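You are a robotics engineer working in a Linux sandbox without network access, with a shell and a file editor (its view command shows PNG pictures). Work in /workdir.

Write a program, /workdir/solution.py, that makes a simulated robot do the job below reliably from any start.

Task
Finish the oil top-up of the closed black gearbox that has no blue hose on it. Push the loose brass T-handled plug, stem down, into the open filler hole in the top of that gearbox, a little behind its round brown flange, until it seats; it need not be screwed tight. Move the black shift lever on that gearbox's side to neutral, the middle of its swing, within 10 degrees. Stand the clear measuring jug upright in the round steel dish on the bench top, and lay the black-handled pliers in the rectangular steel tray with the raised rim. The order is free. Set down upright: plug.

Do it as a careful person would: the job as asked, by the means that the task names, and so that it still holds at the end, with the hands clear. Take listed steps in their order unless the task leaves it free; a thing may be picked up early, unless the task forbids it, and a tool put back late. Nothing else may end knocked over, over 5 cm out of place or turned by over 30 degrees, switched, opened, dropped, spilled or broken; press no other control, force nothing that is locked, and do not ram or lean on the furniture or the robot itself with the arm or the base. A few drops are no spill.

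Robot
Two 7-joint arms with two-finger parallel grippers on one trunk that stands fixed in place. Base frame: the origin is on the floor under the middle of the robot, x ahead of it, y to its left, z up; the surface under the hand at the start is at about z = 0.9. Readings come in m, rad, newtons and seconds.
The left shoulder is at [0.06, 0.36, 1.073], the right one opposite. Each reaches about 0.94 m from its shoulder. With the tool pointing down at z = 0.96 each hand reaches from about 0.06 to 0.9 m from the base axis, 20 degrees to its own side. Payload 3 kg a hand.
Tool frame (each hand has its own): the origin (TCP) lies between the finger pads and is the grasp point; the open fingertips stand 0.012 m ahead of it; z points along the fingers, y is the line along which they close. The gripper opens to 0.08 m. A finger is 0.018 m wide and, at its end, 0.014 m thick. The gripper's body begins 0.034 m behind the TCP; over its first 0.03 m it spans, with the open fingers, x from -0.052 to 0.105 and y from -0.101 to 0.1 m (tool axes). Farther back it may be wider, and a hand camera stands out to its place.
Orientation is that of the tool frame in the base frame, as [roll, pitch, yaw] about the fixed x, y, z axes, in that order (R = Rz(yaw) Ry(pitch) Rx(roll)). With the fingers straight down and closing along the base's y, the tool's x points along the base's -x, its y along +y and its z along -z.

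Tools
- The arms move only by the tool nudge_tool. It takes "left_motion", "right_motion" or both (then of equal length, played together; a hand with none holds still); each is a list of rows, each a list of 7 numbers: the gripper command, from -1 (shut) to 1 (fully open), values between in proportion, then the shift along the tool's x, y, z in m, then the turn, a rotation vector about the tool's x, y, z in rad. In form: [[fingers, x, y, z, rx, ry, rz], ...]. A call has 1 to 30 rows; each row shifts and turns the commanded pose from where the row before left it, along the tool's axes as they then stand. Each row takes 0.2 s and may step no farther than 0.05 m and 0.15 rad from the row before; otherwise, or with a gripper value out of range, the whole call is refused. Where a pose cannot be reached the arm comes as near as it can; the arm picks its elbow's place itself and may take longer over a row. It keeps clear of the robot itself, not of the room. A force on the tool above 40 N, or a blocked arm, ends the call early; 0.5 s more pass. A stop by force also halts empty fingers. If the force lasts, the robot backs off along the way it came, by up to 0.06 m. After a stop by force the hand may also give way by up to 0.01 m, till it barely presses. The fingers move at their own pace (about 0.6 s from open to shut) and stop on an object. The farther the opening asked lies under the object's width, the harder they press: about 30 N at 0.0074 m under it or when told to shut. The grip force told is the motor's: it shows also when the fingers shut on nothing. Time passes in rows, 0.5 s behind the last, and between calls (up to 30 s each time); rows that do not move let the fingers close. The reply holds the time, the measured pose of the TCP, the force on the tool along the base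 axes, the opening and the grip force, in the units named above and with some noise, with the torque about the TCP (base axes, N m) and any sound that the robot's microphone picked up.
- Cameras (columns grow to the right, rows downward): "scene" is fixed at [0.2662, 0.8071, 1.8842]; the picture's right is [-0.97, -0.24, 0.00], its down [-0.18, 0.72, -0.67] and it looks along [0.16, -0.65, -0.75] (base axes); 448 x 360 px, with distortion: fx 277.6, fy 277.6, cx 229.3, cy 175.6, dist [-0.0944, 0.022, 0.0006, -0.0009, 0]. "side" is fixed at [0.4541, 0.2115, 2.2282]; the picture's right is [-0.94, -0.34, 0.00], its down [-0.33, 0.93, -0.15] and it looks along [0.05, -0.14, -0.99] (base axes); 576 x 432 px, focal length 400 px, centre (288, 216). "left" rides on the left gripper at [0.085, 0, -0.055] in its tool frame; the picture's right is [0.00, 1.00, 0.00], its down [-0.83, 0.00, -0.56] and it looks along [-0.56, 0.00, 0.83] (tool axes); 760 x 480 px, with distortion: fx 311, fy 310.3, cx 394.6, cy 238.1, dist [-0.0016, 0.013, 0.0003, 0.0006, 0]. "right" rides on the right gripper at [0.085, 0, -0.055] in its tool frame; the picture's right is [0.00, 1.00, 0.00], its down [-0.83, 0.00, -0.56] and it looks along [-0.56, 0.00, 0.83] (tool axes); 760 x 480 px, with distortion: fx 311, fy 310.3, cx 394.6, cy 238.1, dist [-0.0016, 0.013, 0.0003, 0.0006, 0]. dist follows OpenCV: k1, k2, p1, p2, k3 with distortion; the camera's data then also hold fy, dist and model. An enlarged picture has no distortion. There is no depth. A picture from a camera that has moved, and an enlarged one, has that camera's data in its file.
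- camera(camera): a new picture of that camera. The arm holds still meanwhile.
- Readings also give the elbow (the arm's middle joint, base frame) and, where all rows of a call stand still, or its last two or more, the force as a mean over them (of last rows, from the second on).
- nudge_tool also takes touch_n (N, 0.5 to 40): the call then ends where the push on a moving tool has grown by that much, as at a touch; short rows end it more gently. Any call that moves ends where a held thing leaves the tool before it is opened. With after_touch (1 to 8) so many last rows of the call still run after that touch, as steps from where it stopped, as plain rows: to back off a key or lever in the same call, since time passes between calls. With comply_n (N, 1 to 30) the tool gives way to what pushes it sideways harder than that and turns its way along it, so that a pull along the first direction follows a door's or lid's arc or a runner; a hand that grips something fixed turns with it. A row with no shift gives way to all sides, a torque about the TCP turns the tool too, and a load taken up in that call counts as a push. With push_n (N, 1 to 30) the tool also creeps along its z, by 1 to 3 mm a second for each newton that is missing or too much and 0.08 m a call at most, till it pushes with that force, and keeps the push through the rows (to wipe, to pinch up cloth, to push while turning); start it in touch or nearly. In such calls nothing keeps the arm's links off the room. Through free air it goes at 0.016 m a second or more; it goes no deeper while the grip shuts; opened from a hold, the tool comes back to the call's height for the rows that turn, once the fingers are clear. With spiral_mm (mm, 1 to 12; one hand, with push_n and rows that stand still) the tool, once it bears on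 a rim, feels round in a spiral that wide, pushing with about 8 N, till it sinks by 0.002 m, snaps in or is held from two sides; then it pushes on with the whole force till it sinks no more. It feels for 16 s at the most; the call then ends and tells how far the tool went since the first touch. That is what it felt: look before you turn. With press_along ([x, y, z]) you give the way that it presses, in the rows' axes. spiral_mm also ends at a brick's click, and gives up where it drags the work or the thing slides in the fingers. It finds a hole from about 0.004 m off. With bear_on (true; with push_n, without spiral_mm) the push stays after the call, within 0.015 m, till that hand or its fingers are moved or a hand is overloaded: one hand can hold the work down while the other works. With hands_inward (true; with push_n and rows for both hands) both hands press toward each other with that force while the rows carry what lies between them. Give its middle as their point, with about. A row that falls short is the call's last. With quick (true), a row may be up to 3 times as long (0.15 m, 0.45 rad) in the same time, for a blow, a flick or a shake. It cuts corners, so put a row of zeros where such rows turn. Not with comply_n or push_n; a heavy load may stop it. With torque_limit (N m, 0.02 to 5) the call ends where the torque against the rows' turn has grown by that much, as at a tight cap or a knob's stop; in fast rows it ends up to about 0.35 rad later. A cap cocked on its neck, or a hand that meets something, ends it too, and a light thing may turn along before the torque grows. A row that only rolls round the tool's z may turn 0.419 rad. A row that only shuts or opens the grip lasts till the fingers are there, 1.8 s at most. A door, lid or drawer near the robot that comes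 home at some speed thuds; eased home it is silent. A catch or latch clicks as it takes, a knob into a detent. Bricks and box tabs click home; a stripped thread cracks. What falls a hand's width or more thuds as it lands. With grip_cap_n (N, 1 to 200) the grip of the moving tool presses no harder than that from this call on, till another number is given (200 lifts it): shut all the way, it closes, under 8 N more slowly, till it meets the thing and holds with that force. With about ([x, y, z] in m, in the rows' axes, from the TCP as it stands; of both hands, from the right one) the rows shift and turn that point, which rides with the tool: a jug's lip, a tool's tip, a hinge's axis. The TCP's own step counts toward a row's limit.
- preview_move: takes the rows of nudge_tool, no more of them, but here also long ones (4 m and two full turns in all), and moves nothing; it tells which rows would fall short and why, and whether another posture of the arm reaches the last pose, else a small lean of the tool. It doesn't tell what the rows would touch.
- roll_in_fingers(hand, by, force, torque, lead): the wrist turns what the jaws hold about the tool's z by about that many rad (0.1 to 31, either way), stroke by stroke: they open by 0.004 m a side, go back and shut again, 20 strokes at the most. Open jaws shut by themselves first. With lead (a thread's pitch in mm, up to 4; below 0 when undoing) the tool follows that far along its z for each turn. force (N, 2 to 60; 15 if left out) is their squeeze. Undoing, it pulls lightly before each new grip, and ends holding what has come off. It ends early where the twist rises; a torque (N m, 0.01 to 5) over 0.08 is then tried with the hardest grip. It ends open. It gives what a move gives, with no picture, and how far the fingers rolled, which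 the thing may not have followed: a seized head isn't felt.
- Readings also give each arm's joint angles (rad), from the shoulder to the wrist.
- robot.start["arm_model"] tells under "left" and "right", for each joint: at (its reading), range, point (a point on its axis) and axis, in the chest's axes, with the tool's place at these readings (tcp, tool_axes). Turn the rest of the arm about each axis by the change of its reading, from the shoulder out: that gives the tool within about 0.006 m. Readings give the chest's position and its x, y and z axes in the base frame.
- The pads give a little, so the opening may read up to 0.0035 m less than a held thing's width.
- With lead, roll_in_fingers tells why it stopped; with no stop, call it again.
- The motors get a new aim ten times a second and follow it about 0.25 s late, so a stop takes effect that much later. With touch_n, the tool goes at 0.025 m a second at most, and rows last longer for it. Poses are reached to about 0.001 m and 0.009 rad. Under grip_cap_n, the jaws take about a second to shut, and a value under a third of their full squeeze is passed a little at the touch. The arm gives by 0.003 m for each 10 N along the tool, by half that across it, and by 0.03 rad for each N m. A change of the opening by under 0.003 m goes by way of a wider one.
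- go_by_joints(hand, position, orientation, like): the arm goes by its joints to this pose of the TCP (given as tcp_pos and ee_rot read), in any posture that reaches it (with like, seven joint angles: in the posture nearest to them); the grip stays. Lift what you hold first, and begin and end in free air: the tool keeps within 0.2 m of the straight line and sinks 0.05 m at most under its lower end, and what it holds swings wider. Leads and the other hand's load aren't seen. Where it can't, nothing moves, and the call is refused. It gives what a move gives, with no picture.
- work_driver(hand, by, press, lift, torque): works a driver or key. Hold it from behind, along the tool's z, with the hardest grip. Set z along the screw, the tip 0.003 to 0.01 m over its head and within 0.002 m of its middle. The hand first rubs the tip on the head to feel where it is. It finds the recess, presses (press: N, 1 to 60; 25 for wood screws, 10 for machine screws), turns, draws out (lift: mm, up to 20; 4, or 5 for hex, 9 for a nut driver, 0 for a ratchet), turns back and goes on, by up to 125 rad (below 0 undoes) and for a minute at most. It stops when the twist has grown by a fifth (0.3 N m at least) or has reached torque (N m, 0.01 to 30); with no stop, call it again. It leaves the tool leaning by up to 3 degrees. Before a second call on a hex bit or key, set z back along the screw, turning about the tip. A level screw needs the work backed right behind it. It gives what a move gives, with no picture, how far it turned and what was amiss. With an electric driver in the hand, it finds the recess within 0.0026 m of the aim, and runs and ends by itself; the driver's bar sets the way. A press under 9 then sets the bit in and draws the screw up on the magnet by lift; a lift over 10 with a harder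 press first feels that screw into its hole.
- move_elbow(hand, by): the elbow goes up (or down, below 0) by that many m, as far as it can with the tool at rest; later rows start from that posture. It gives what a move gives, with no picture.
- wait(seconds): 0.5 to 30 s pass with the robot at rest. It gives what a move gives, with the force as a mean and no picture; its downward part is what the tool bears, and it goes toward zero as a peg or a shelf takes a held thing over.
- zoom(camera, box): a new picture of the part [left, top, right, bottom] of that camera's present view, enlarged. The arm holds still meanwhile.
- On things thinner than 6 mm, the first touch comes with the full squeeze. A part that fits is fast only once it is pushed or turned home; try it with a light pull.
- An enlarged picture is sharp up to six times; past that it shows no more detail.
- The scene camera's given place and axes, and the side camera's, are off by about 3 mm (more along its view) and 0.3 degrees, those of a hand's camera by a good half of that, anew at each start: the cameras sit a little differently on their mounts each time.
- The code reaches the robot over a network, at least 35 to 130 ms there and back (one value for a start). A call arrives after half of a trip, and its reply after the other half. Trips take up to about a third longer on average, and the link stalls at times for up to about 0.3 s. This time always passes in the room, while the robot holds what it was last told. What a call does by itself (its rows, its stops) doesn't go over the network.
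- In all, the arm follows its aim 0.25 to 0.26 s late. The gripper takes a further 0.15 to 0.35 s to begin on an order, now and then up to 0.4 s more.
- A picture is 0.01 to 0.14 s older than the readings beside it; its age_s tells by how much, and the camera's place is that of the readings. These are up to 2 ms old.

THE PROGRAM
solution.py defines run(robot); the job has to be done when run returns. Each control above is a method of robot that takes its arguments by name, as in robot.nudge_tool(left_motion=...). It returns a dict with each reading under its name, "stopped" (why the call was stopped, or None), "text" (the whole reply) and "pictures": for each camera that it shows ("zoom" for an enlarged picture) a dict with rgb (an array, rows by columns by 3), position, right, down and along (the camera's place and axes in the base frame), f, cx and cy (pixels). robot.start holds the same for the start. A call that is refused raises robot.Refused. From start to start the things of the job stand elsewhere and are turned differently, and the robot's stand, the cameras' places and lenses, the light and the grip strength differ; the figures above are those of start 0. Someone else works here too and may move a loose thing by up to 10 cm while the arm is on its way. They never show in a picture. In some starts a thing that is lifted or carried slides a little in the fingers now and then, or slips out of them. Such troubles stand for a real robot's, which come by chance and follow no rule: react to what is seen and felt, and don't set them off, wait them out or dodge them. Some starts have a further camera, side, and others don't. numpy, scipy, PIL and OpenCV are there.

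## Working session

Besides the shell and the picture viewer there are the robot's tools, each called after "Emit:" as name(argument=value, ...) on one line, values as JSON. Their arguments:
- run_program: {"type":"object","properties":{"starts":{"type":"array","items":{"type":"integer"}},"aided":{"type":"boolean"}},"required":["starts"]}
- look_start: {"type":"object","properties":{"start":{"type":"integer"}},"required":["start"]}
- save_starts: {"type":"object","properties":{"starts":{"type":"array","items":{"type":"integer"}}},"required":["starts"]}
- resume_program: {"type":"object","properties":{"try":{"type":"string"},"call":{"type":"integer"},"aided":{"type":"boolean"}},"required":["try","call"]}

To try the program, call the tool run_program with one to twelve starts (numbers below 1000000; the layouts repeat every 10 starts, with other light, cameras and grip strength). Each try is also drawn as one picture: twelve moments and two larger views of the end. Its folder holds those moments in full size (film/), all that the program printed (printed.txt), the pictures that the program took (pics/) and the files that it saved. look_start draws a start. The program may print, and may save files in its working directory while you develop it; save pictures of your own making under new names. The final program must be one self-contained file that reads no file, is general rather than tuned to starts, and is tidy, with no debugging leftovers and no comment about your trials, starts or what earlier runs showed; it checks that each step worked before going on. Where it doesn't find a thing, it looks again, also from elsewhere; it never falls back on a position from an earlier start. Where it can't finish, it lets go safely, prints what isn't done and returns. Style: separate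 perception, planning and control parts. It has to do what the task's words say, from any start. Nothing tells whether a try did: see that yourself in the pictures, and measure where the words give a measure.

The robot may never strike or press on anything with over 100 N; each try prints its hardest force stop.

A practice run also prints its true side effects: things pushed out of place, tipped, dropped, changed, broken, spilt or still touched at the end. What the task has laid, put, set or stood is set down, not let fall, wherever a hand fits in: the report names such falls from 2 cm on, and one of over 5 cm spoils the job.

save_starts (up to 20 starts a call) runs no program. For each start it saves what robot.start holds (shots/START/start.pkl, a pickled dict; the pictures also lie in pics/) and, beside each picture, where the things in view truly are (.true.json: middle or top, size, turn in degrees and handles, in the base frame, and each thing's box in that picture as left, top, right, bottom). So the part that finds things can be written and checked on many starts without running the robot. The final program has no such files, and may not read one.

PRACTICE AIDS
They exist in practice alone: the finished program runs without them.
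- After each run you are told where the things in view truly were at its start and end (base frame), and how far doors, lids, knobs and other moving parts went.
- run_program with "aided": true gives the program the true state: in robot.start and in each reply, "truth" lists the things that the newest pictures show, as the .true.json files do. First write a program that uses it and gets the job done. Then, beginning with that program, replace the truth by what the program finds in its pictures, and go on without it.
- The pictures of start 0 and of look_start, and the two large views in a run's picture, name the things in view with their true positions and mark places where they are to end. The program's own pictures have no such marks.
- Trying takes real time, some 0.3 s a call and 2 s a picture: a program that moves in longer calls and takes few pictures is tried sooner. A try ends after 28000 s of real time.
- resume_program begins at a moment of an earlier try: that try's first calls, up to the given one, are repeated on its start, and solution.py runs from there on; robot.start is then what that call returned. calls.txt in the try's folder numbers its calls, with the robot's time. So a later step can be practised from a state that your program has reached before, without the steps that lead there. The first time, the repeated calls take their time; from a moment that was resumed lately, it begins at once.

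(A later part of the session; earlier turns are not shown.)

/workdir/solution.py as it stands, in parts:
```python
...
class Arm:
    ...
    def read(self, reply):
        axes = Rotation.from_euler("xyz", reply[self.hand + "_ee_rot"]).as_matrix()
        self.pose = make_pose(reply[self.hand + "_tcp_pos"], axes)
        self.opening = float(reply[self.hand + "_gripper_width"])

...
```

```bash
cd /workdir && cat build.sh && ./build.sh final && wc -l solution.py && awk 'length>120' solution.py | head && python -c "import ast;ast.parse(open('solution.py').read())" && diff <(cat dev/final_024.py) solution.py | head -200
```

```text
#!/bin/bash
cd /workdir; cat src/p0.py src/p1.py src/p2.py src/p3.py src/p4.py > solution.py
if [ "$1" != final ]; then cat dev/dbg.py "$@" >> solution.py; fi
python -c "import solution" && (python -m pyflakes solution.py 2>/dev/null; true)
1386 solution.py
176,177c176,177
< PLIERS_HEAD = [[(-0.0625, 0.0062), (-0.091, -0.001)], [(-0.0617, -0.0125), (-0.092, -0.012)],
<                [(-0.043, 0.006), (-0.028, 0.012)], [(-0.043, -0.006), (-0.026, -0.009)]]
---
> PLIERS_HEAD = [[(-0.0625, 0.0064), (-0.091, -0.001)], [(-0.0617, -0.012), (-0.092, -0.0115)],
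>                [(-0.043, 0.0057), (-0.028, 0.013)], [(-0.043, -0.0058), (-0.026, -0.0094)]]
179,181c179,181
<     *(path(beside(handle, side), 0.007) for handle in PLIERS_HANDLES for side in (-0.0046, 0.0046)),
<     *(path(line, 0.004, 0.002) for line in PLIERS_HEAD), path(arc(0.0089, middle=(-0.05, -0.0007)), 0.008, 0.0015),
<     *(path(handle[-1] + [(x, -0.008), (x, 0.008)], 0.007, 0.004) for handle in PLIERS_HANDLES
---
>     *(path(beside(handle, side), 0.006) for handle in PLIERS_HANDLES for side in (-0.0046, 0.0046)),
>     *(path(line, 0.003, 0.002) for line in PLIERS_HEAD), path(arc(0.009, middle=(-0.05, -0.0007)), 0.007, 0.0015),
>     *(path(handle[-1] + [(x, -0.008), (x, 0.008)], 0.006, 0.004) for handle in PLIERS_HANDLES
214a215,216
> # How far off a hand camera's given place may be.
> CAMERA_ERROR = 0.002
394,397c396,405
<     free = best_of(fit(name, views, shifted(level.pose, sight * height / sight[2]), [0.004] * 3 + [0.1] * 3,
<                        grains=(0.004, 0.002, 0.001)) for height in (0, 0.01, 0.02))
<     distance, angle = gap(free.pose, level.pose)
<     return free if free.score > level.score + 0.12 and (distance > 0.008 or angle > 0.06) else level
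---
>     to_beat = best_of([level, fit_level(name, views, level.pose, CAMERA_ERROR)]).score + 0.1
>     leaning = []
>     for height in (0, 0.01, 0.02):
>         start = shifted(level.pose, sight * height / sight[2])
>         free = fit(name, views, start, [0.004] * 3 + [0.1] * 3, grains=(0.004, 0.002, 0.001))
>         distance, angle = gap(free.pose, level.pose)
>         sunk = middle_of(name, level.pose)[2] - middle_of(name, free.pose)[2] > 2 * CAMERA_ERROR
>         if free.score > to_beat and (distance > 0.008 or angle > 0.06) and not sunk:
>             leaning.append(free)
>     return best_of([level] + leaning)
541,542c549,551
<     found = fit_level(name, [view], pose)
<     return found.score > 0.7 * SHAPES[name].least_score and way_gone(name, pose, found.pose) < 0.006
---
>     shape = SHAPES[name]
>     return any(found.score > 0.75 * shape.least_score and way_gone(name, pose, found.pose) < 0.005 + shape.radius / 10
>                for found in (fit_level(name, [view], pose, rise) for rise in (0, CAMERA_ERROR)))
794c803,804
<             cost += 4 * sum(distance < 0.012 and angle < 0.15 for distance, angle in (gap(tool, t) for t in failed))
---
>             cost += sum(6 if angle < 0.15 else 3 for distance, angle in map(partial(gap, tool), failed)
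>                         if distance < 0.012)
1103c1113
<         """Lower the open fingers round a thing, looking at each stop. False if it has moved."""
---
>         """Lower the open fingers round a thing, looking at each stop. False if it has moved or the way is blocked."""
1114c1124
<         rise = 0.002 if "gearbox" in touchable(self.world, name) else 0
---
>         rise = CAMERA_ERROR if "gearbox" in touchable(self.world, name) else 0
1116,1128c1126,1135
<         if not is_at(name, views[-1], pose):
<             arm.move(backed(arm.aim, HOVER[name] - LOW_STOP[name]), 0.02)
<             return False
<         self.world[name], tool = pose, pose @ grip.tool
<         arm.trim(backed(tool, LOW_STOP[name]), 0.0015)
<         arm.move(tool, 0.005, touch_n=3)
<         if not is_at(name, arm.look_at(name, pose), pose):
<             arm.move(backed(arm.aim, HOVER[name]), 0.012)
<             return False
<         if gap(arm.pose, tool)[0] > 0.006:
<             self.failed_grips.append(tool)
<             raise Setback(f"the hand met something on its way to the {name}")
<         return True
---
>         tool = pose @ grip.tool
>         if is_at(name, views[-1], pose):
>             self.world[name] = pose
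>             arm.trim(backed(tool, LOW_STOP[name]), 0.0015)
>             arm.move(tool, 0.003, touch_n=3)
>             if gap(arm.pose, tool)[0] < 0.006 and is_at(name, arm.look_at(name, pose), pose):
>                 return True
>         self.failed_grips.append(tool)
>         arm.move(backed(arm.aim, HOVER[name] - gap(arm.aim, tool)[0]), 0.012)
>         return False
1142c1149
<         """Close a hand on a thing, planning anew whenever it has moved. False if the planner finds no way."""
---
>         """Close a hand on a thing, planning anew whenever the approach fails. False if the planner finds no way."""
1151c1158
<         raise Setback(f"no steady sight of the {name}")
---
>         raise Setback(f"the fingers do not get round the {name}")
```

Emit:
run_program(starts=[110,111,112,113,114,115,116,117,118,119])

```text
start 110: the program ran to its end; ended at 173 s after 133 calls; force stops 0; side effects: none; picture: runs/030_start110/film.png
truly, at the start (base frame, m): oil filler plug middle [0.44, 0.15, 0.918], turned -90.0 degrees; bolted gearbox middle [0.686, 0.03, 1.065], turned 90.0 degrees; bolted shift lever middle [0.615, -0.067, 1.171], turned to 31.9 degrees (shut -32.0, open 32.0); measuring jug middle [0.402, -0.18, 0.972], turned -129.0 degrees; parts dish top [0.611, -0.368, 0.914], turned -177.0 degrees; circlip pliers middle [0.571, 0.369, 0.905], turned -90.0 degrees; drying tray top [0.4, 0.416, 0.901], turned 95.0 degrees; bolted output coupling middle [0.52, 0.01, 1.112], turned to 0.0 degrees (shut 0.0, open 360.0)
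truly, at the end (base frame, m): oil filler plug middle [0.617, 0.046, 1.208], turned -89.0 degrees; bolted gearbox middle [0.686, 0.03, 1.065], turned 90.0 degrees; bolted shift lever middle [0.611, -0.067, 1.172], turned to 0.0 degrees (shut -32.0, open 32.0); measuring jug middle [0.594, -0.38, 0.986], turned -142.0 degrees; parts dish top [0.611, -0.368, 0.914], turned -177.0 degrees; circlip pliers middle [0.417, 0.411, 0.909], turned -79.0 degrees; drying tray top [0.402, 0.416, 0.901], turned 94.0 degrees; bolted output coupling middle [0.52, 0.01, 1.112], turned to 0.0 degrees (shut 0.0, open 360.0)
truly, parts that move: bolted shift lever turns from -32 (shut) to 32 (open) degrees: 31.9 at the start, 0 to 31.9 on the way, 0 at the end; bolted output coupling turns from 0 (shut) to 360 (open) degrees: 0 at the start, 0 to 0 on the way, 0 at the end; outer mounting bolt turns from 0 (shut) to 9474 (open) degrees: 0 at the start, 0 to 0 on the way, 0 at the end; bolt shank slides from 0 (shut) to 42 (open) mm: 0 at the start, 0 to 0 on the way, 0 at the end; inner mounting bolt turns from 0 (shut) to 14283 (open) degrees: 0 at the start, 0 to 0 on the way, 0 at the end; bolt shank slides from 0 (shut) to 63 (open) mm: 0 at the start, 0 to 0 on the way, 0 at the end; bolted input shaft turns from 0 (shut) to 360 (open) degrees: 0 at the start, 0 to 0 on the way, 0 at the end; spanners drawer slides from 0 (shut) to 400 (open) mm: 0 at the start, 0 to 0 on the way, 0 at the end

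start 111: the program ran to its end; ended at 229 s after 201 calls; force stops 0; side effects: circlip pliers was let fall 4 cm into its place; picture: runs/030_start111/film.png
truly, at the start (base frame, m): oil filler plug middle [0.39, 0.1, 0.918], turned -90.0 degrees; bolted gearbox middle [0.636, -0.02, 1.065], turned 90.0 degrees; bolted shift lever middle [0.565, -0.117, 1.171], turned to 31.9 degrees (shut -32.0, open 32.0); measuring jug middle [0.27, -0.122, 0.972], turned -90.0 degrees; parts dish top [0.62, -0.314, 0.914], turned -57.0 degrees; circlip pliers middle [0.521, 0.319, 0.905], turned -90.0 degrees; drying tray top [0.336, 0.28, 0.901], turned 15.0 degrees; bolted output coupling middle [0.47, -0.04, 1.112], turned to 0.0 degrees (shut 0.0, open 360.0); bolt shank middle [0.65, 0.157, 1.149], slid to 0.0 (shut 0.0, open 0.042); outer mounting bolt middle [0.65, 0.183, 1.149], turned to 0.0 degrees (shut 0.0, open 9474.0)
truly, at the end (base frame, m): oil filler plug middle [0.567, -0.004, 1.208], turned -87.0 degrees; bolted gearbox middle [0.636, -0.02, 1.065], turned 90.0 degrees; bolted shift lever middle [0.561, -0.117, 1.172], turned to 0.0 degrees (shut -32.0, open 32.0); measuring jug middle [0.616, -0.32, 0.986], turned -138.0 degrees; parts dish top [0.62, -0.314, 0.914], turned -56.0 degrees; circlip pliers middle [0.429, 0.297, 0.92], turned -122.0 degrees; drying tray top [0.336, 0.28, 0.901], turned 15.0 degrees; bolted output coupling middle [0.47, -0.04, 1.112], turned to 0.0 degrees (shut 0.0, open 360.0); inner mounting bolt middle [0.65, -0.207, 1.148], turned to 0.0 degrees (shut 0.0, open 14283.0); outer mounting bolt middle [0.65, 0.183, 1.149], turned to 0.0 degrees (shut 0.0, open 9474.0); bolt shank middle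 [0.65, -0.17, 1.148], slid to 0.0 (shut 0.0, open 0.063); bolt shank middle [0.65, 0.157, 1.149], slid to 0.0 (shut 0.0, open 0.042)
truly, parts that move: bolted shift lever turns from -32 (shut) to 32 (open) degrees: 31.9 at the start, 0 to 31.9 on the way, 0 at the end; bolted output coupling turns from 0 (shut) to 360 (open) degrees: 0 at the start, 0 to 0 on the way, 0 at the end; bolt shank slides from 0 (shut) to 42 (open) mm: 0 at the start, 0 to 0 on the way, 0 at the end; outer mounting bolt turns from 0 (shut) to 9474 (open) degrees: 0 at the start, 0 to 0 on the way, 0 at the end; inner mounting bolt turns from 0 (shut) to 14283 (open) degrees: 0 at the start, 0 to 0 on the way, 0 at the end; bolt shank slides from 0 (shut) to 63 (open) mm: 0 at the start, 0 to 0 on the way, 0 at the end; bolted input shaft turns from 0 (shut) to 360 (open) degrees: 0 at the start, 0 to 0 on the way, 0 at the end; spanners drawer slides from 0 (shut) to 400 (open) mm: 0 at the start, 0 to 0 on the way, 0 at the end
pliers: stopped in row 13 (left hand): the held thing left the tool; the commanded pose is now the measured one
pliers: no way to take the pliers
pliers: no way to take the pliers
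pliers: no way to take the pliers
pliers: no way to take the pliers
pliers: no way to take the pliers
pliers: no way to take the pliers
pliers: no way to take the pliers
Not done: the pliers do not lie in the tray

start 112: the program ran to its end; ended at 173 s after 134 calls; force stops 0; side effects: none; picture: runs/030_start112/film.png
truly, at the start (base frame, m): oil filler plug middle [0.44, 0.2, 0.918], turned -90.0 degrees; bolted gearbox middle [0.686, 0.08, 1.065], turned 90.0 degrees; bolted shift lever middle [0.615, -0.018, 1.171], turned to 31.9 degrees (shut -32.0, open 32.0); measuring jug middle [0.35, -0.194, 0.972], turned -8.0 degrees; parts dish top [0.672, -0.245, 0.914], turned 101.0 degrees; circlip pliers middle [0.572, 0.419, 0.905], turned -90.0 degrees; drying tray top [0.373, 0.48, 0.901], turned -7.0 degrees; inner mounting bolt middle [0.7, -0.107, 1.148], turned to 0.0 degrees (shut 0.0, open 14283.0); bolt shank middle [0.7, -0.07, 1.148], slid to 0.0 (shut 0.0, open 0.063); bolted output coupling middle [0.52, 0.06, 1.112], turned to 0.0 degrees (shut 0.0, open 360.0)
truly, at the end (base frame, m): oil filler plug middle [0.617, 0.096, 1.208], turned -89.0 degrees; bolted gearbox middle [0.686, 0.08, 1.065], turned 90.0 degrees; bolted shift lever middle [0.611, -0.018, 1.172], turned to 0.0 degrees (shut -32.0, open 32.0); measuring jug middle [0.66, -0.256, 0.986], turned -140.0 degrees; parts dish top [0.672, -0.245, 0.914], turned 101.0 degrees; circlip pliers middle [0.372, 0.467, 0.909], turned -180.0 degrees; drying tray top [0.373, 0.48, 0.901], turned -7.0 degrees; bolted output coupling middle [0.52, 0.06, 1.112], turned to 0.0 degrees (shut 0.0, open 360.0); outer mounting bolt middle [0.7, 0.283, 1.149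], turned to 0.0 degrees (shut 0.0, open 9474.0); bolt shank middle [0.7, 0.256, 1.149], slid to 0.0 (shut 0.0, open 0.042)
truly, parts that move: bolted shift lever turns from -32 (shut) to 32 (open) degrees: 31.9 at the start, 0 to 31.9 on the way, 0 at the end; inner mounting bolt turns from 0 (shut) to 14283 (open) degrees: 0 at the start, 0 to 0 on the way, 0 at the end; bolt shank slides from 0 (shut) to 63 (open) mm: 0 at the start, 0 to 0 on the way, 0 at the end; bolted output coupling turns from 0 (shut) to 360 (open) degrees: 0 at the start, 0 to 0 on the way, 0 at the end; bolt shank slides from 0 (shut) to 42 (open) mm: 0 at the start, 0 to 0 on the way, 0 at the end; outer mounting bolt turns from 0 (shut) to 9474 (open) degrees: 0 at the start, 0 to 0 on the way, 0 at the end; bolted input shaft turns from 0 (shut) to 360 (open) degrees: 0 at the start, 0 to 0 on the way, 0 at the end; heater dial turns from 0 (shut) to 90 (open) degrees: 0 at the start, 0 to 0 on the way, 0 at the end

start 113: the program ran to its end; ended at 164 s after 128 calls; force stops 0; side effects: none; picture: runs/030_start113/film.png
truly, at the start (base frame, m): oil filler plug middle [0.44, 0.0, 0.918], turned -90.0 degrees; bolted gearbox middle [0.686, -0.12, 1.065], turned 90.0 degrees; bolted shift lever middle [0.615, -0.218, 1.171], turned to 31.9 degrees (shut -32.0, open 32.0); measuring jug middle [0.372, -0.318, 0.972], turned 71.0 degrees; parts dish top [0.623, -0.459, 0.914], turned -153.0 degrees; circlip pliers middle [0.572, 0.219, 0.905], turned -90.0 degrees; drying tray top [0.42, 0.194, 0.901], turned -83.0 degrees; bolted output coupling middle [0.52, -0.14, 1.112], turned to 0.0 degrees (shut 0.0, open 360.0)
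truly, at the end (base frame, m): oil filler plug middle [0.617, -0.104, 1.208], turned -90.0 degrees; bolted gearbox middle [0.686, -0.12, 1.065], turned 90.0 degrees; bolted shift lever middle [0.611, -0.218, 1.172], turned to -0.0 degrees (shut -32.0, open 32.0); measuring jug middle [0.609, -0.452, 0.986], turned 136.0 degrees; parts dish top [0.623, -0.459, 0.914], turned -153.0 degrees; circlip pliers middle [0.435, 0.194, 0.909], turned -76.0 degrees; drying tray top [0.42, 0.194, 0.901], turned -83.0 degrees; bolted output coupling middle [0.52, -0.14, 1.112], turned to 0.0 degrees (shut 0.0, open 360.0); bolt shank middle [0.7, -0.27, 1.148], slid to 0.0 (shut 0.0, open 0.063)
truly, parts that move: bolted shift lever turns from -32 (shut) to 32 (open) degrees: 31.9 at the start, -0.3 to 31.9 on the way, -0 at the end; bolted output coupling turns from 0 (shut) to 360 (open) degrees: 0 at the start, 0 to 0 on the way, 0 at the end; bolt shank slides from 0 (shut) to 63 (open) mm: 0 at the start, 0 to 0 on the way, 0 at the end; inner mounting bolt turns from 0 (shut) to 14283 (open) degrees: 0 at the start, 0 to 0 on the way, 0 at the end; bolted input shaft turns from 0 (shut) to 360 (open) degrees: 0 at the start, 0 to 0 on the way, 0 at the end; bolt shank slides from 0 (shut) to 42 (open) mm: 0 at the start, 0 to 0 on the way, 0 at the end; outer mounting bolt turns from 0 (shut) to 9474 (open) degrees: 0 at the start, 0 to 0 on the way, 0 at the end; spanners drawer slides from 0 (shut) to 400 (open) mm: 0 at the start, 0 to 0 on the way, 0 at the end

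start 114: the program ran to its end; ended at 194 s after 148 calls; force stops 0; side effects: none; picture: runs/030_start114/film.png
truly, at the start (base frame, m): oil filler plug middle [0.39, 0.15, 0.918], turned -90.0 degrees; bolted gearbox middle [0.636, 0.03, 1.065], turned 90.0 degrees; bolted shift lever middle [0.565, -0.067, 1.171], turned to 31.9 degrees (shut -32.0, open 32.0); measuring jug middle [0.291, -0.18, 0.972], turned -3.0 degrees; parts dish top [0.549, -0.299, 0.914], turned 85.0 degrees; circlip pliers middle [0.521, 0.369, 0.905], turned -90.0 degrees; drying tray top [0.347, 0.283, 0.901], turned -176.0 degrees; bolted output coupling middle [0.47, 0.01, 1.112], turned to 0.0 degrees (shut 0.0, open 360.0); bolt shank middle [0.65, -0.12, 1.148], slid to 0.0 (shut 0.0, open 0.063); inner mounting bolt middle [0.65, -0.157, 1.148], turned to 0.0 degrees (shut 0.0, open 14283.0)
truly, at the end (base frame, m): oil filler plug middle [0.567, 0.046, 1.208], turned -88.0 degrees; bolted gearbox middle [0.636, 0.03, 1.065], turned 90.0 degrees; bolted shift lever middle [0.561, -0.067, 1.172], turned to 0.0 degrees (shut -32.0, open 32.0); measuring jug middle [0.54, -0.288, 0.986], turned 139.0 degrees; parts dish top [0.549, -0.299, 0.914], turned 85.0 degrees; circlip pliers middle [0.352, 0.27, 0.909], turned -169.0 degrees; drying tray top [0.347, 0.283, 0.901], turned -176.0 degrees; bolted output coupling middle [0.47, 0.01, 1.112], turned to 0.0 degrees (shut 0.0, open 360.0); outer mounting bolt middle [0.65, 0.233, 1.149], turned to 0.0 degrees (shut 0.0, open 9474.0); bolt shank middle [0.65, 0.207, 1.149], slid to 0.0 (shut 0.0, open 0.042); inner mounting bolt middle [0.65, -0.157, 1.148], turned to 0.0 degrees (shut 0.0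, open 14283.0); bolt shank middle [0.65, -0.12, 1.148], slid to 0.0 (shut 0.0, open 0.063)
truly, parts that move: bolted shift lever turns from -32 (shut) to 32 (open) degrees: 31.9 at the start, 0 to 31.9 on the way, 0 at the end; bolted output coupling turns from 0 (shut) to 360 (open) degrees: 0 at the start, 0 to 0 on the way, 0 at the end; bolt shank slides from 0 (shut) to 63 (open) mm: 0 at the start, 0 to 0 on the way, 0 at the end; inner mounting bolt turns from 0 (shut) to 14283 (open) degrees: 0 at the start, 0 to 0 on the way, 0 at the end; outer mounting bolt turns from 0 (shut) to 9474 (open) degrees: 0 at the start, 0 to 0 on the way, 0 at the end; bolt shank slides from 0 (shut) to 42 (open) mm: 0 at the start, 0 to 0 on the way, 0 at the end; bolted input shaft turns from 0 (shut) to 360 (open) degrees: 0 at the start, 0 to 0 on the way, 0 at the end; spanners drawer slides from 0 (shut) to 400 (open) mm: 0 at the start, 0 to 0 on the way, 0 at the end
jug: no jug where expected

start 115: the program ran to its end; ended at 208 s after 154 calls; force stops 0; side effects: none; picture: runs/030_start115/film.png
truly, at the start (base frame, m): oil filler plug middle [0.44, 0.2, 0.918], turned -90.0 degrees; bolted gearbox middle [0.686, 0.08, 1.065], turned 90.0 degrees; bolted shift lever middle [0.615, -0.017, 1.171], turned to 31.9 degrees (shut -32.0, open 32.0); measuring jug middle [0.44, -0.122, 0.972], turned 98.0 degrees; parts dish top [0.665, -0.194, 0.914], turned -163.0 degrees; circlip pliers middle [0.571, 0.419, 0.905], turned -90.0 degrees; drying tray top [0.41, 0.505, 0.901], turned 96.0 degrees; inner mounting bolt middle [0.7, -0.107, 1.148], turned to 0.0 degrees (shut 0.0, open 14283.0); bolted output coupling middle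 [0.52, 0.06, 1.112], turned to 0.0 degrees (shut 0.0, open 360.0); bolt shank middle [0.7, -0.07, 1.148], slid to 0.0 (shut 0.0, open 0.063); outer mounting bolt middle [0.7, 0.283, 1.149], turned to 0.0 degrees (shut 0.0, open 9474.0); bolt shank middle [0.7, 0.257, 1.149], slid to 0.0 (shut 0.0, open 0.042)
truly, at the end (base frame, m): oil filler plug middle [0.617, 0.096, 1.208], turned -90.0 degrees; bolted gearbox middle [0.686, 0.08, 1.065], turned 90.0 degrees; bolted shift lever middle [0.611, -0.017, 1.172], turned to 0.0 degrees (shut -32.0, open 32.0); measuring jug middle [0.659, -0.183, 0.986], turned 134.0 degrees; parts dish top [0.665, -0.194, 0.914], turned -163.0 degrees; circlip pliers middle [0.425, 0.508, 0.909], turned -77.0 degrees; drying tray top [0.41, 0.505, 0.901], turned 96.0 degrees; bolted output coupling middle [0.52, 0.06, 1.112], turned to 0.0 degrees (shut 0.0, open 360.0); outer mounting bolt middle [0.7, 0.283, 1.149], turned to 0.0 degrees (shut 0.0, open 9474.0); bolt shank middle [0.7, 0.257, 1.149], slid to 0.0 (shut 0.0, open 0.042)
truly, parts that move: bolted shift lever turns from -32 (shut) to 32 (open) degrees: 31.9 at the start, 0 to 31.9 on the way, 0 at the end; inner mounting bolt turns from 0 (shut) to 14283 (open) degrees: 0 at the start, 0 to 0 on the way, 0 at the end; bolted output coupling turns from 0 (shut) to 360 (open) degrees: 0 at the start, 0 to 0 on the way, 0 at the end; bolt shank slides from 0 (shut) to 63 (open) mm: 0 at the start, 0 to 0 on the way, 0 at the end; outer mounting bolt turns from 0 (shut) to 9474 (open) degrees: 0 at the start, 0 to 0 on the way, 0 at the end; bolt shank slides from 0 (shut) to 42 (open) mm: 0 at the start, 0 to 0 on the way, 0 at the end; bolted input shaft turns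 from 0 (shut) to 360 (open) degrees: 0 at the start, 0 to 0 on the way, 0 at the end; spanners drawer slides from 0 (shut) to 400 (open) mm: 0 at the start, 0 to 0 on the way, 0 at the end
jug: the jug slipped out of the fingers

start 116: the program ran to its end; ended at 175 s after 146 calls; force stops 0; side effects: none; picture: runs/030_start116/film.png
truly, at the start (base frame, m): oil filler plug middle [0.39, 0.15, 0.918], turned -90.0 degrees; bolted gearbox middle [0.636, 0.03, 1.065], turned 90.0 degrees; bolted shift lever middle [0.565, -0.068, 1.171], turned to 31.9 degrees (shut -32.0, open 32.0); measuring jug middle [0.338, -0.207, 0.972], turned -91.0 degrees; parts dish top [0.53, -0.348, 0.914], turned 157.0 degrees; circlip pliers middle [0.522, 0.369, 0.905], turned -90.0 degrees; drying tray top [0.345, 0.454, 0.901], turned 89.0 degrees; bolted output coupling middle [0.47, 0.01, 1.112], turned to 0.0 degrees (shut 0.0, open 360.0); inner mounting bolt middle [0.65, -0.157, 1.148], turned to 0.0 degrees (shut 0.0, open 14283.0); bolt shank middle [0.65, -0.12, 1.148], slid to 0.0 (shut 0.0, open 0.063)
truly, at the end (base frame, m): oil filler plug middle [0.567, 0.046, 1.208], turned -89.0 degrees; bolted gearbox middle [0.636, 0.03, 1.065], turned 90.0 degrees; bolted shift lever middle [0.561, -0.068, 1.172], turned to -0.0 degrees (shut -32.0, open 32.0); measuring jug middle [0.527, -0.349, 0.986], turned -137.0 degrees; parts dish top [0.53, -0.348, 0.914], turned 157.0 degrees; circlip pliers middle [0.358, 0.452, 0.909], turned -83.0 degrees; drying tray top [0.345, 0.454, 0.901], turned 89.0 degrees; bolted output coupling middle [0.47, 0.01, 1.112], turned to 0.0 degrees (shut 0.0, open 360.0); outer mounting bolt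 middle [0.65, 0.233, 1.149], turned to 0.0 degrees (shut 0.0, open 9474.0); bolt shank middle [0.65, 0.207, 1.149], slid to 0.0 (shut 0.0, open 0.042); inner mounting bolt middle [0.65, -0.157, 1.148], turned to 0.0 degrees (shut 0.0, open 14283.0); bolt shank middle [0.65, -0.12, 1.148], slid to 0.0 (shut 0.0, open 0.063)
truly, parts that move: bolted shift lever turns from -32 (shut) to 32 (open) degrees: 31.9 at the start, -0 to 31.9 on the way, -0 at the end; bolted output coupling turns from 0 (shut) to 360 (open) degrees: 0 at the start, 0 to 0 on the way, 0 at the end; inner mounting bolt turns from 0 (shut) to 14283 (open) degrees: 0 at the start, 0 to 0 on the way, 0 at the end; bolt shank slides from 0 (shut) to 63 (open) mm: 0 at the start, 0 to 0 on the way, 0 at the end; outer mounting bolt turns from 0 (shut) to 9474 (open) degrees: 0 at the start, 0 to 0 on the way, 0 at the end; bolt shank slides from 0 (shut) to 42 (open) mm: 0 at the start, 0 to 0 on the way, 0 at the end; bolted input shaft turns from 0 (shut) to 360 (open) degrees: 0 at the start, 0 to 0 on the way, 0 at the end; spanners drawer slides from 0 (shut) to 400 (open) mm: 0 at the start, 0 to 0 on the way, 0 at the end
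plug: the plug slipped out of the fingers

start 117: the program ran to its end; ended at 172 s after 127 calls; force stops 0; side effects: none; picture: runs/030_start117/film.png
truly, at the start (base frame, m): oil filler plug middle [0.44, 0.0, 0.918], turned -90.0 degrees; bolted gearbox middle [0.686, -0.12, 1.065], turned 90.0 degrees; bolted shift lever middle [0.615, -0.218, 1.171], turned to 31.9 degrees (shut -32.0, open 32.0); measuring jug middle [0.444, -0.181, 0.972], turned -77.0 degrees; parts dish top [0.651, -0.411, 0.914], turned 127.0 degrees; circlip pliers middle [0.572, 0.219, 0.905], turned -90.0 degrees; drying tray top [0.383, 0.43, 0.901], turned 116.0 degrees; bolted output coupling middle [0.52, -0.14, 1.112], turned to 0.0 degrees (shut 0.0, open 360.0); bolt shank middle [0.7, -0.27, 1.148], slid to 0.0 (shut 0.0, open 0.063); inner mounting bolt middle [0.7, -0.307, 1.148], turned to 0.0 degrees (shut 0.0, open 14283.0); outer mounting bolt middle [0.7, 0.083, 1.149], turned to 0.0 degrees (shut 0.0, open 9474.0); bolt shank middle [0.7, 0.056, 1.149], slid to 0.0 (shut 0.0, open 0.042)
truly, at the end (base frame, m): oil filler plug middle [0.617, -0.104, 1.208], turned -90.0 degrees; bolted gearbox middle [0.686, -0.12, 1.065], turned 90.0 degrees; bolted shift lever middle [0.611, -0.218, 1.172], turned to 0.0 degrees (shut -32.0, open 32.0); measuring jug middle [0.64, -0.421, 0.986], turned -139.0 degrees; parts dish top [0.651, -0.411, 0.914], turned 127.0 degrees; circlip pliers middle [0.396, 0.428, 0.909], turned -57.0 degrees; drying tray top [0.383, 0.43, 0.901], turned 116.0 degrees; bolted output coupling middle [0.52, -0.14, 1.112], turned to 0.0 degrees (shut 0.0, open 360.0); bolt shank middle [0.7, -0.27, 1.148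], slid to 0.0 (shut 0.0, open 0.063)
truly, parts that move: bolted shift lever turns from -32 (shut) to 32 (open) degrees: 31.9 at the start, 0 to 31.9 on the way, 0 at the end; bolted output coupling turns from 0 (shut) to 360 (open) degrees: 0 at the start, 0 to 0 on the way, 0 at the end; bolt shank slides from 0 (shut) to 63 (open) mm: 0 at the start, 0 to 0 on the way, 0 at the end; inner mounting bolt turns from 0 (shut) to 14283 (open) degrees: 0 at the start, 0 to 0 on the way, 0 at the end; outer mounting bolt turns from 0 (shut) to 9474 (open) degrees: 0 at the start, 0 to 0 on the way, 0 at the end; bolt shank slides from 0 (shut) to 42 (open) mm: 0 at the start, 0 to 0 on the way, 0 at the end; bolted input shaft turns from 0 (shut) to 360 (open) degrees: 0 at the start, 0 to 0 on the way, 0 at the end; spanners drawer slides from 0 (shut) to 400 (open) mm: 0 at the start, 0 to 0 on the way, 0 at the end

start 118: the program ran to its end; ended at 256 s after 188 calls; force stops 0; side effects: none; picture: runs/030_start118/film.png
truly, at the start (base frame, m): oil filler plug middle [0.39, 0.2, 0.918], turned -90.0 degrees; bolted gearbox middle [0.636, 0.08, 1.065], turned 90.0 degrees; bolted shift lever middle [0.565, -0.017, 1.171], turned to 31.9 degrees (shut -32.0, open 32.0); measuring jug middle [0.318, -0.184, 0.972], turned 169.0 degrees; parts dish top [0.622, -0.226, 0.914], turned 16.0 degrees; circlip pliers middle [0.521, 0.419, 0.905], turned -90.0 degrees; drying tray top [0.318, 0.469, 0.901], turned 172.0 degrees; bolted output coupling middle [0.47, 0.06, 1.112], turned to 0.0 degrees (shut 0.0, open 360.0); inner mounting bolt middle [0.65, -0.107, 1.148], turned to 0.0 degrees (shut 0.0, open 14283.0); bolt shank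 middle [0.65, -0.07, 1.148], slid to 0.0 (shut 0.0, open 0.063); outer mounting bolt middle [0.65, 0.283, 1.149], turned to 0.0 degrees (shut 0.0, open 9474.0); bolt shank middle [0.65, 0.257, 1.149], slid to 0.0 (shut 0.0, open 0.042)
truly, at the end (base frame, m): oil filler plug middle [0.567, 0.096, 1.208], turned 151.0 degrees; bolted gearbox middle [0.636, 0.08, 1.065], turned 90.0 degrees; bolted shift lever middle [0.561, -0.017, 1.172], turned to -0.0 degrees (shut -32.0, open 32.0); measuring jug middle [0.613, -0.225, 0.986], turned 167.0 degrees; parts dish top [0.622, -0.226, 0.914], turned 16.0 degrees; circlip pliers middle [0.311, 0.46, 0.909], turned 178.0 degrees; drying tray top [0.318, 0.469, 0.901], turned 172.0 degrees; bolted output coupling middle [0.47, 0.06, 1.112], turned to 0.0 degrees (shut 0.0, open 360.0); outer mounting bolt middle [0.65, 0.283, 1.149], turned to 0.0 degrees (shut 0.0, open 9474.0); bolt shank middle [0.65, 0.257, 1.149], slid to 0.0 (shut 0.0, open 0.042); inner mounting bolt middle [0.65, -0.107, 1.148], turned to 0.0 degrees (shut 0.0, open 14283.0)
truly, parts that move: bolted shift lever turns from -32 (shut) to 32 (open) degrees: 31.9 at the start, -0.1 to 31.9 on the way, -0 at the end; bolted output coupling turns from 0 (shut) to 360 (open) degrees: 0 at the start, 0 to 0 on the way, 0 at the end; inner mounting bolt turns from 0 (shut) to 14283 (open) degrees: 0 at the start, 0 to 0 on the way, 0 at the end; bolt shank slides from 0 (shut) to 63 (open) mm: 0 at the start, 0 to 0 on the way, 0 at the end; outer mounting bolt turns from 0 (shut) to 9474 (open) degrees: 0 at the start, 0 to 0 on the way, 0 at the end; bolt shank slides from 0 (shut) to 42 (open) mm: 0 at the start, 0 to 0 on the way, 0 at the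 end; bolted input shaft turns from 0 (shut) to 360 (open) degrees: 0 at the start, 0 to 0 on the way, 0 at the end; heater dial turns from 0 (shut) to 90 (open) degrees: 0 at the start, 0 to 0 on the way, 0 at the end
plug: stopped in row 10 (left hand): the held thing left the tool; the commanded pose is now the measured one
plug: stopped in row 10 (left hand): the held thing left the tool; the commanded pose is now the measured one

start 119: the program ran to its end; ended at 723 s after 492 calls; force stops 0; side effects: none; picture: runs/030_start119/film.png
truly, at the start (base frame, m): oil filler plug middle [0.44, 0.2, 0.918], turned -90.0 degrees; bolted gearbox middle [0.686, 0.08, 1.065], turned 90.0 degrees; bolted shift lever middle [0.615, -0.018, 1.171], turned to 31.9 degrees (shut -32.0, open 32.0); measuring jug middle [0.386, -0.092, 0.972], turned 137.0 degrees; parts dish top [0.6, -0.23, 0.914], turned -80.0 degrees; circlip pliers middle [0.572, 0.419, 0.905], turned -90.0 degrees; drying tray top [0.38, 0.454, 0.901], turned 28.0 degrees; bolted output coupling middle [0.52, 0.06, 1.112], turned to 0.0 degrees (shut 0.0, open 360.0); bolt shank middle [0.7, 0.256, 1.149], slid to 0.0 (shut 0.0, open 0.042); outer mounting bolt middle [0.7, 0.283, 1.149], turned to 0.0 degrees (shut 0.0, open 9474.0)
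truly, at the end (base frame, m): oil filler plug middle [0.617, 0.096, 1.208], turned -178.0 degrees; bolted gearbox middle [0.686, 0.08, 1.065], turned 90.0 degrees; bolted shift lever middle [0.611, -0.018, 1.172], turned to -0.0 degrees (shut -32.0, open 32.0); measuring jug middle [0.589, -0.222, 0.986], turned 138.0 degrees; parts dish top [0.6, -0.23, 0.914], turned -80.0 degrees; circlip pliers middle [0.371, 0.467, 0.909], turned 35.0 degrees; drying tray top [0.38, 0.454, 0.901], turned 28.0 degrees; bolted output coupling middle [0.52, 0.06, 1.112], turned to 0.0 degrees (shut 0.0, open 360.0); outer mounting bolt middle [0.7, 0.283, 1.149], turned to 0.0 degrees (shut 0.0, open 9474.0); bolt shank middle [0.7, 0.256, 1.149], slid to 0.0 (shut 0.0, open 0.042)
truly, parts that move: bolted shift lever turns from -32 (shut) to 32 (open) degrees: 31.9 at the start, -0.3 to 31.9 on the way, -0 at the end; bolted output coupling turns from 0 (shut) to 360 (open) degrees: 0 at the start, 0 to 0 on the way, 0 at the end; bolt shank slides from 0 (shut) to 42 (open) mm: 0 at the start, 0 to 0 on the way, 0 at the end; outer mounting bolt turns from 0 (shut) to 9474 (open) degrees: 0 at the start, 0 to 0 on the way, 0 at the end; inner mounting bolt turns from 0 (shut) to 14283 (open) degrees: 0 at the start, 0 to 0 on the way, 0 at the end; bolt shank slides from 0 (shut) to 63 (open) mm: 0 at the start, 0 to 0 on the way, 0 at the end; bolted input shaft turns from 0 (shut) to 360 (open) degrees: 0 at the start, 0 to 0 on the way, 0 at the end; heater dial turns from 0 (shut) to 90 (open) degrees: 0 at the start, 0 to 0 on the way, 0 at the end
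jug: no jug where expected
jug: no jug where expected
jug: no jug where expected
jug: no jug where expected
jug: no jug found
jug: no jug found
jug: no jug found
jug: no jug found
plug: stopped in row 13 (left hand): the held thing left the tool; the commanded pose is now the measured one
Not done: the jug does not stand in the dish
```

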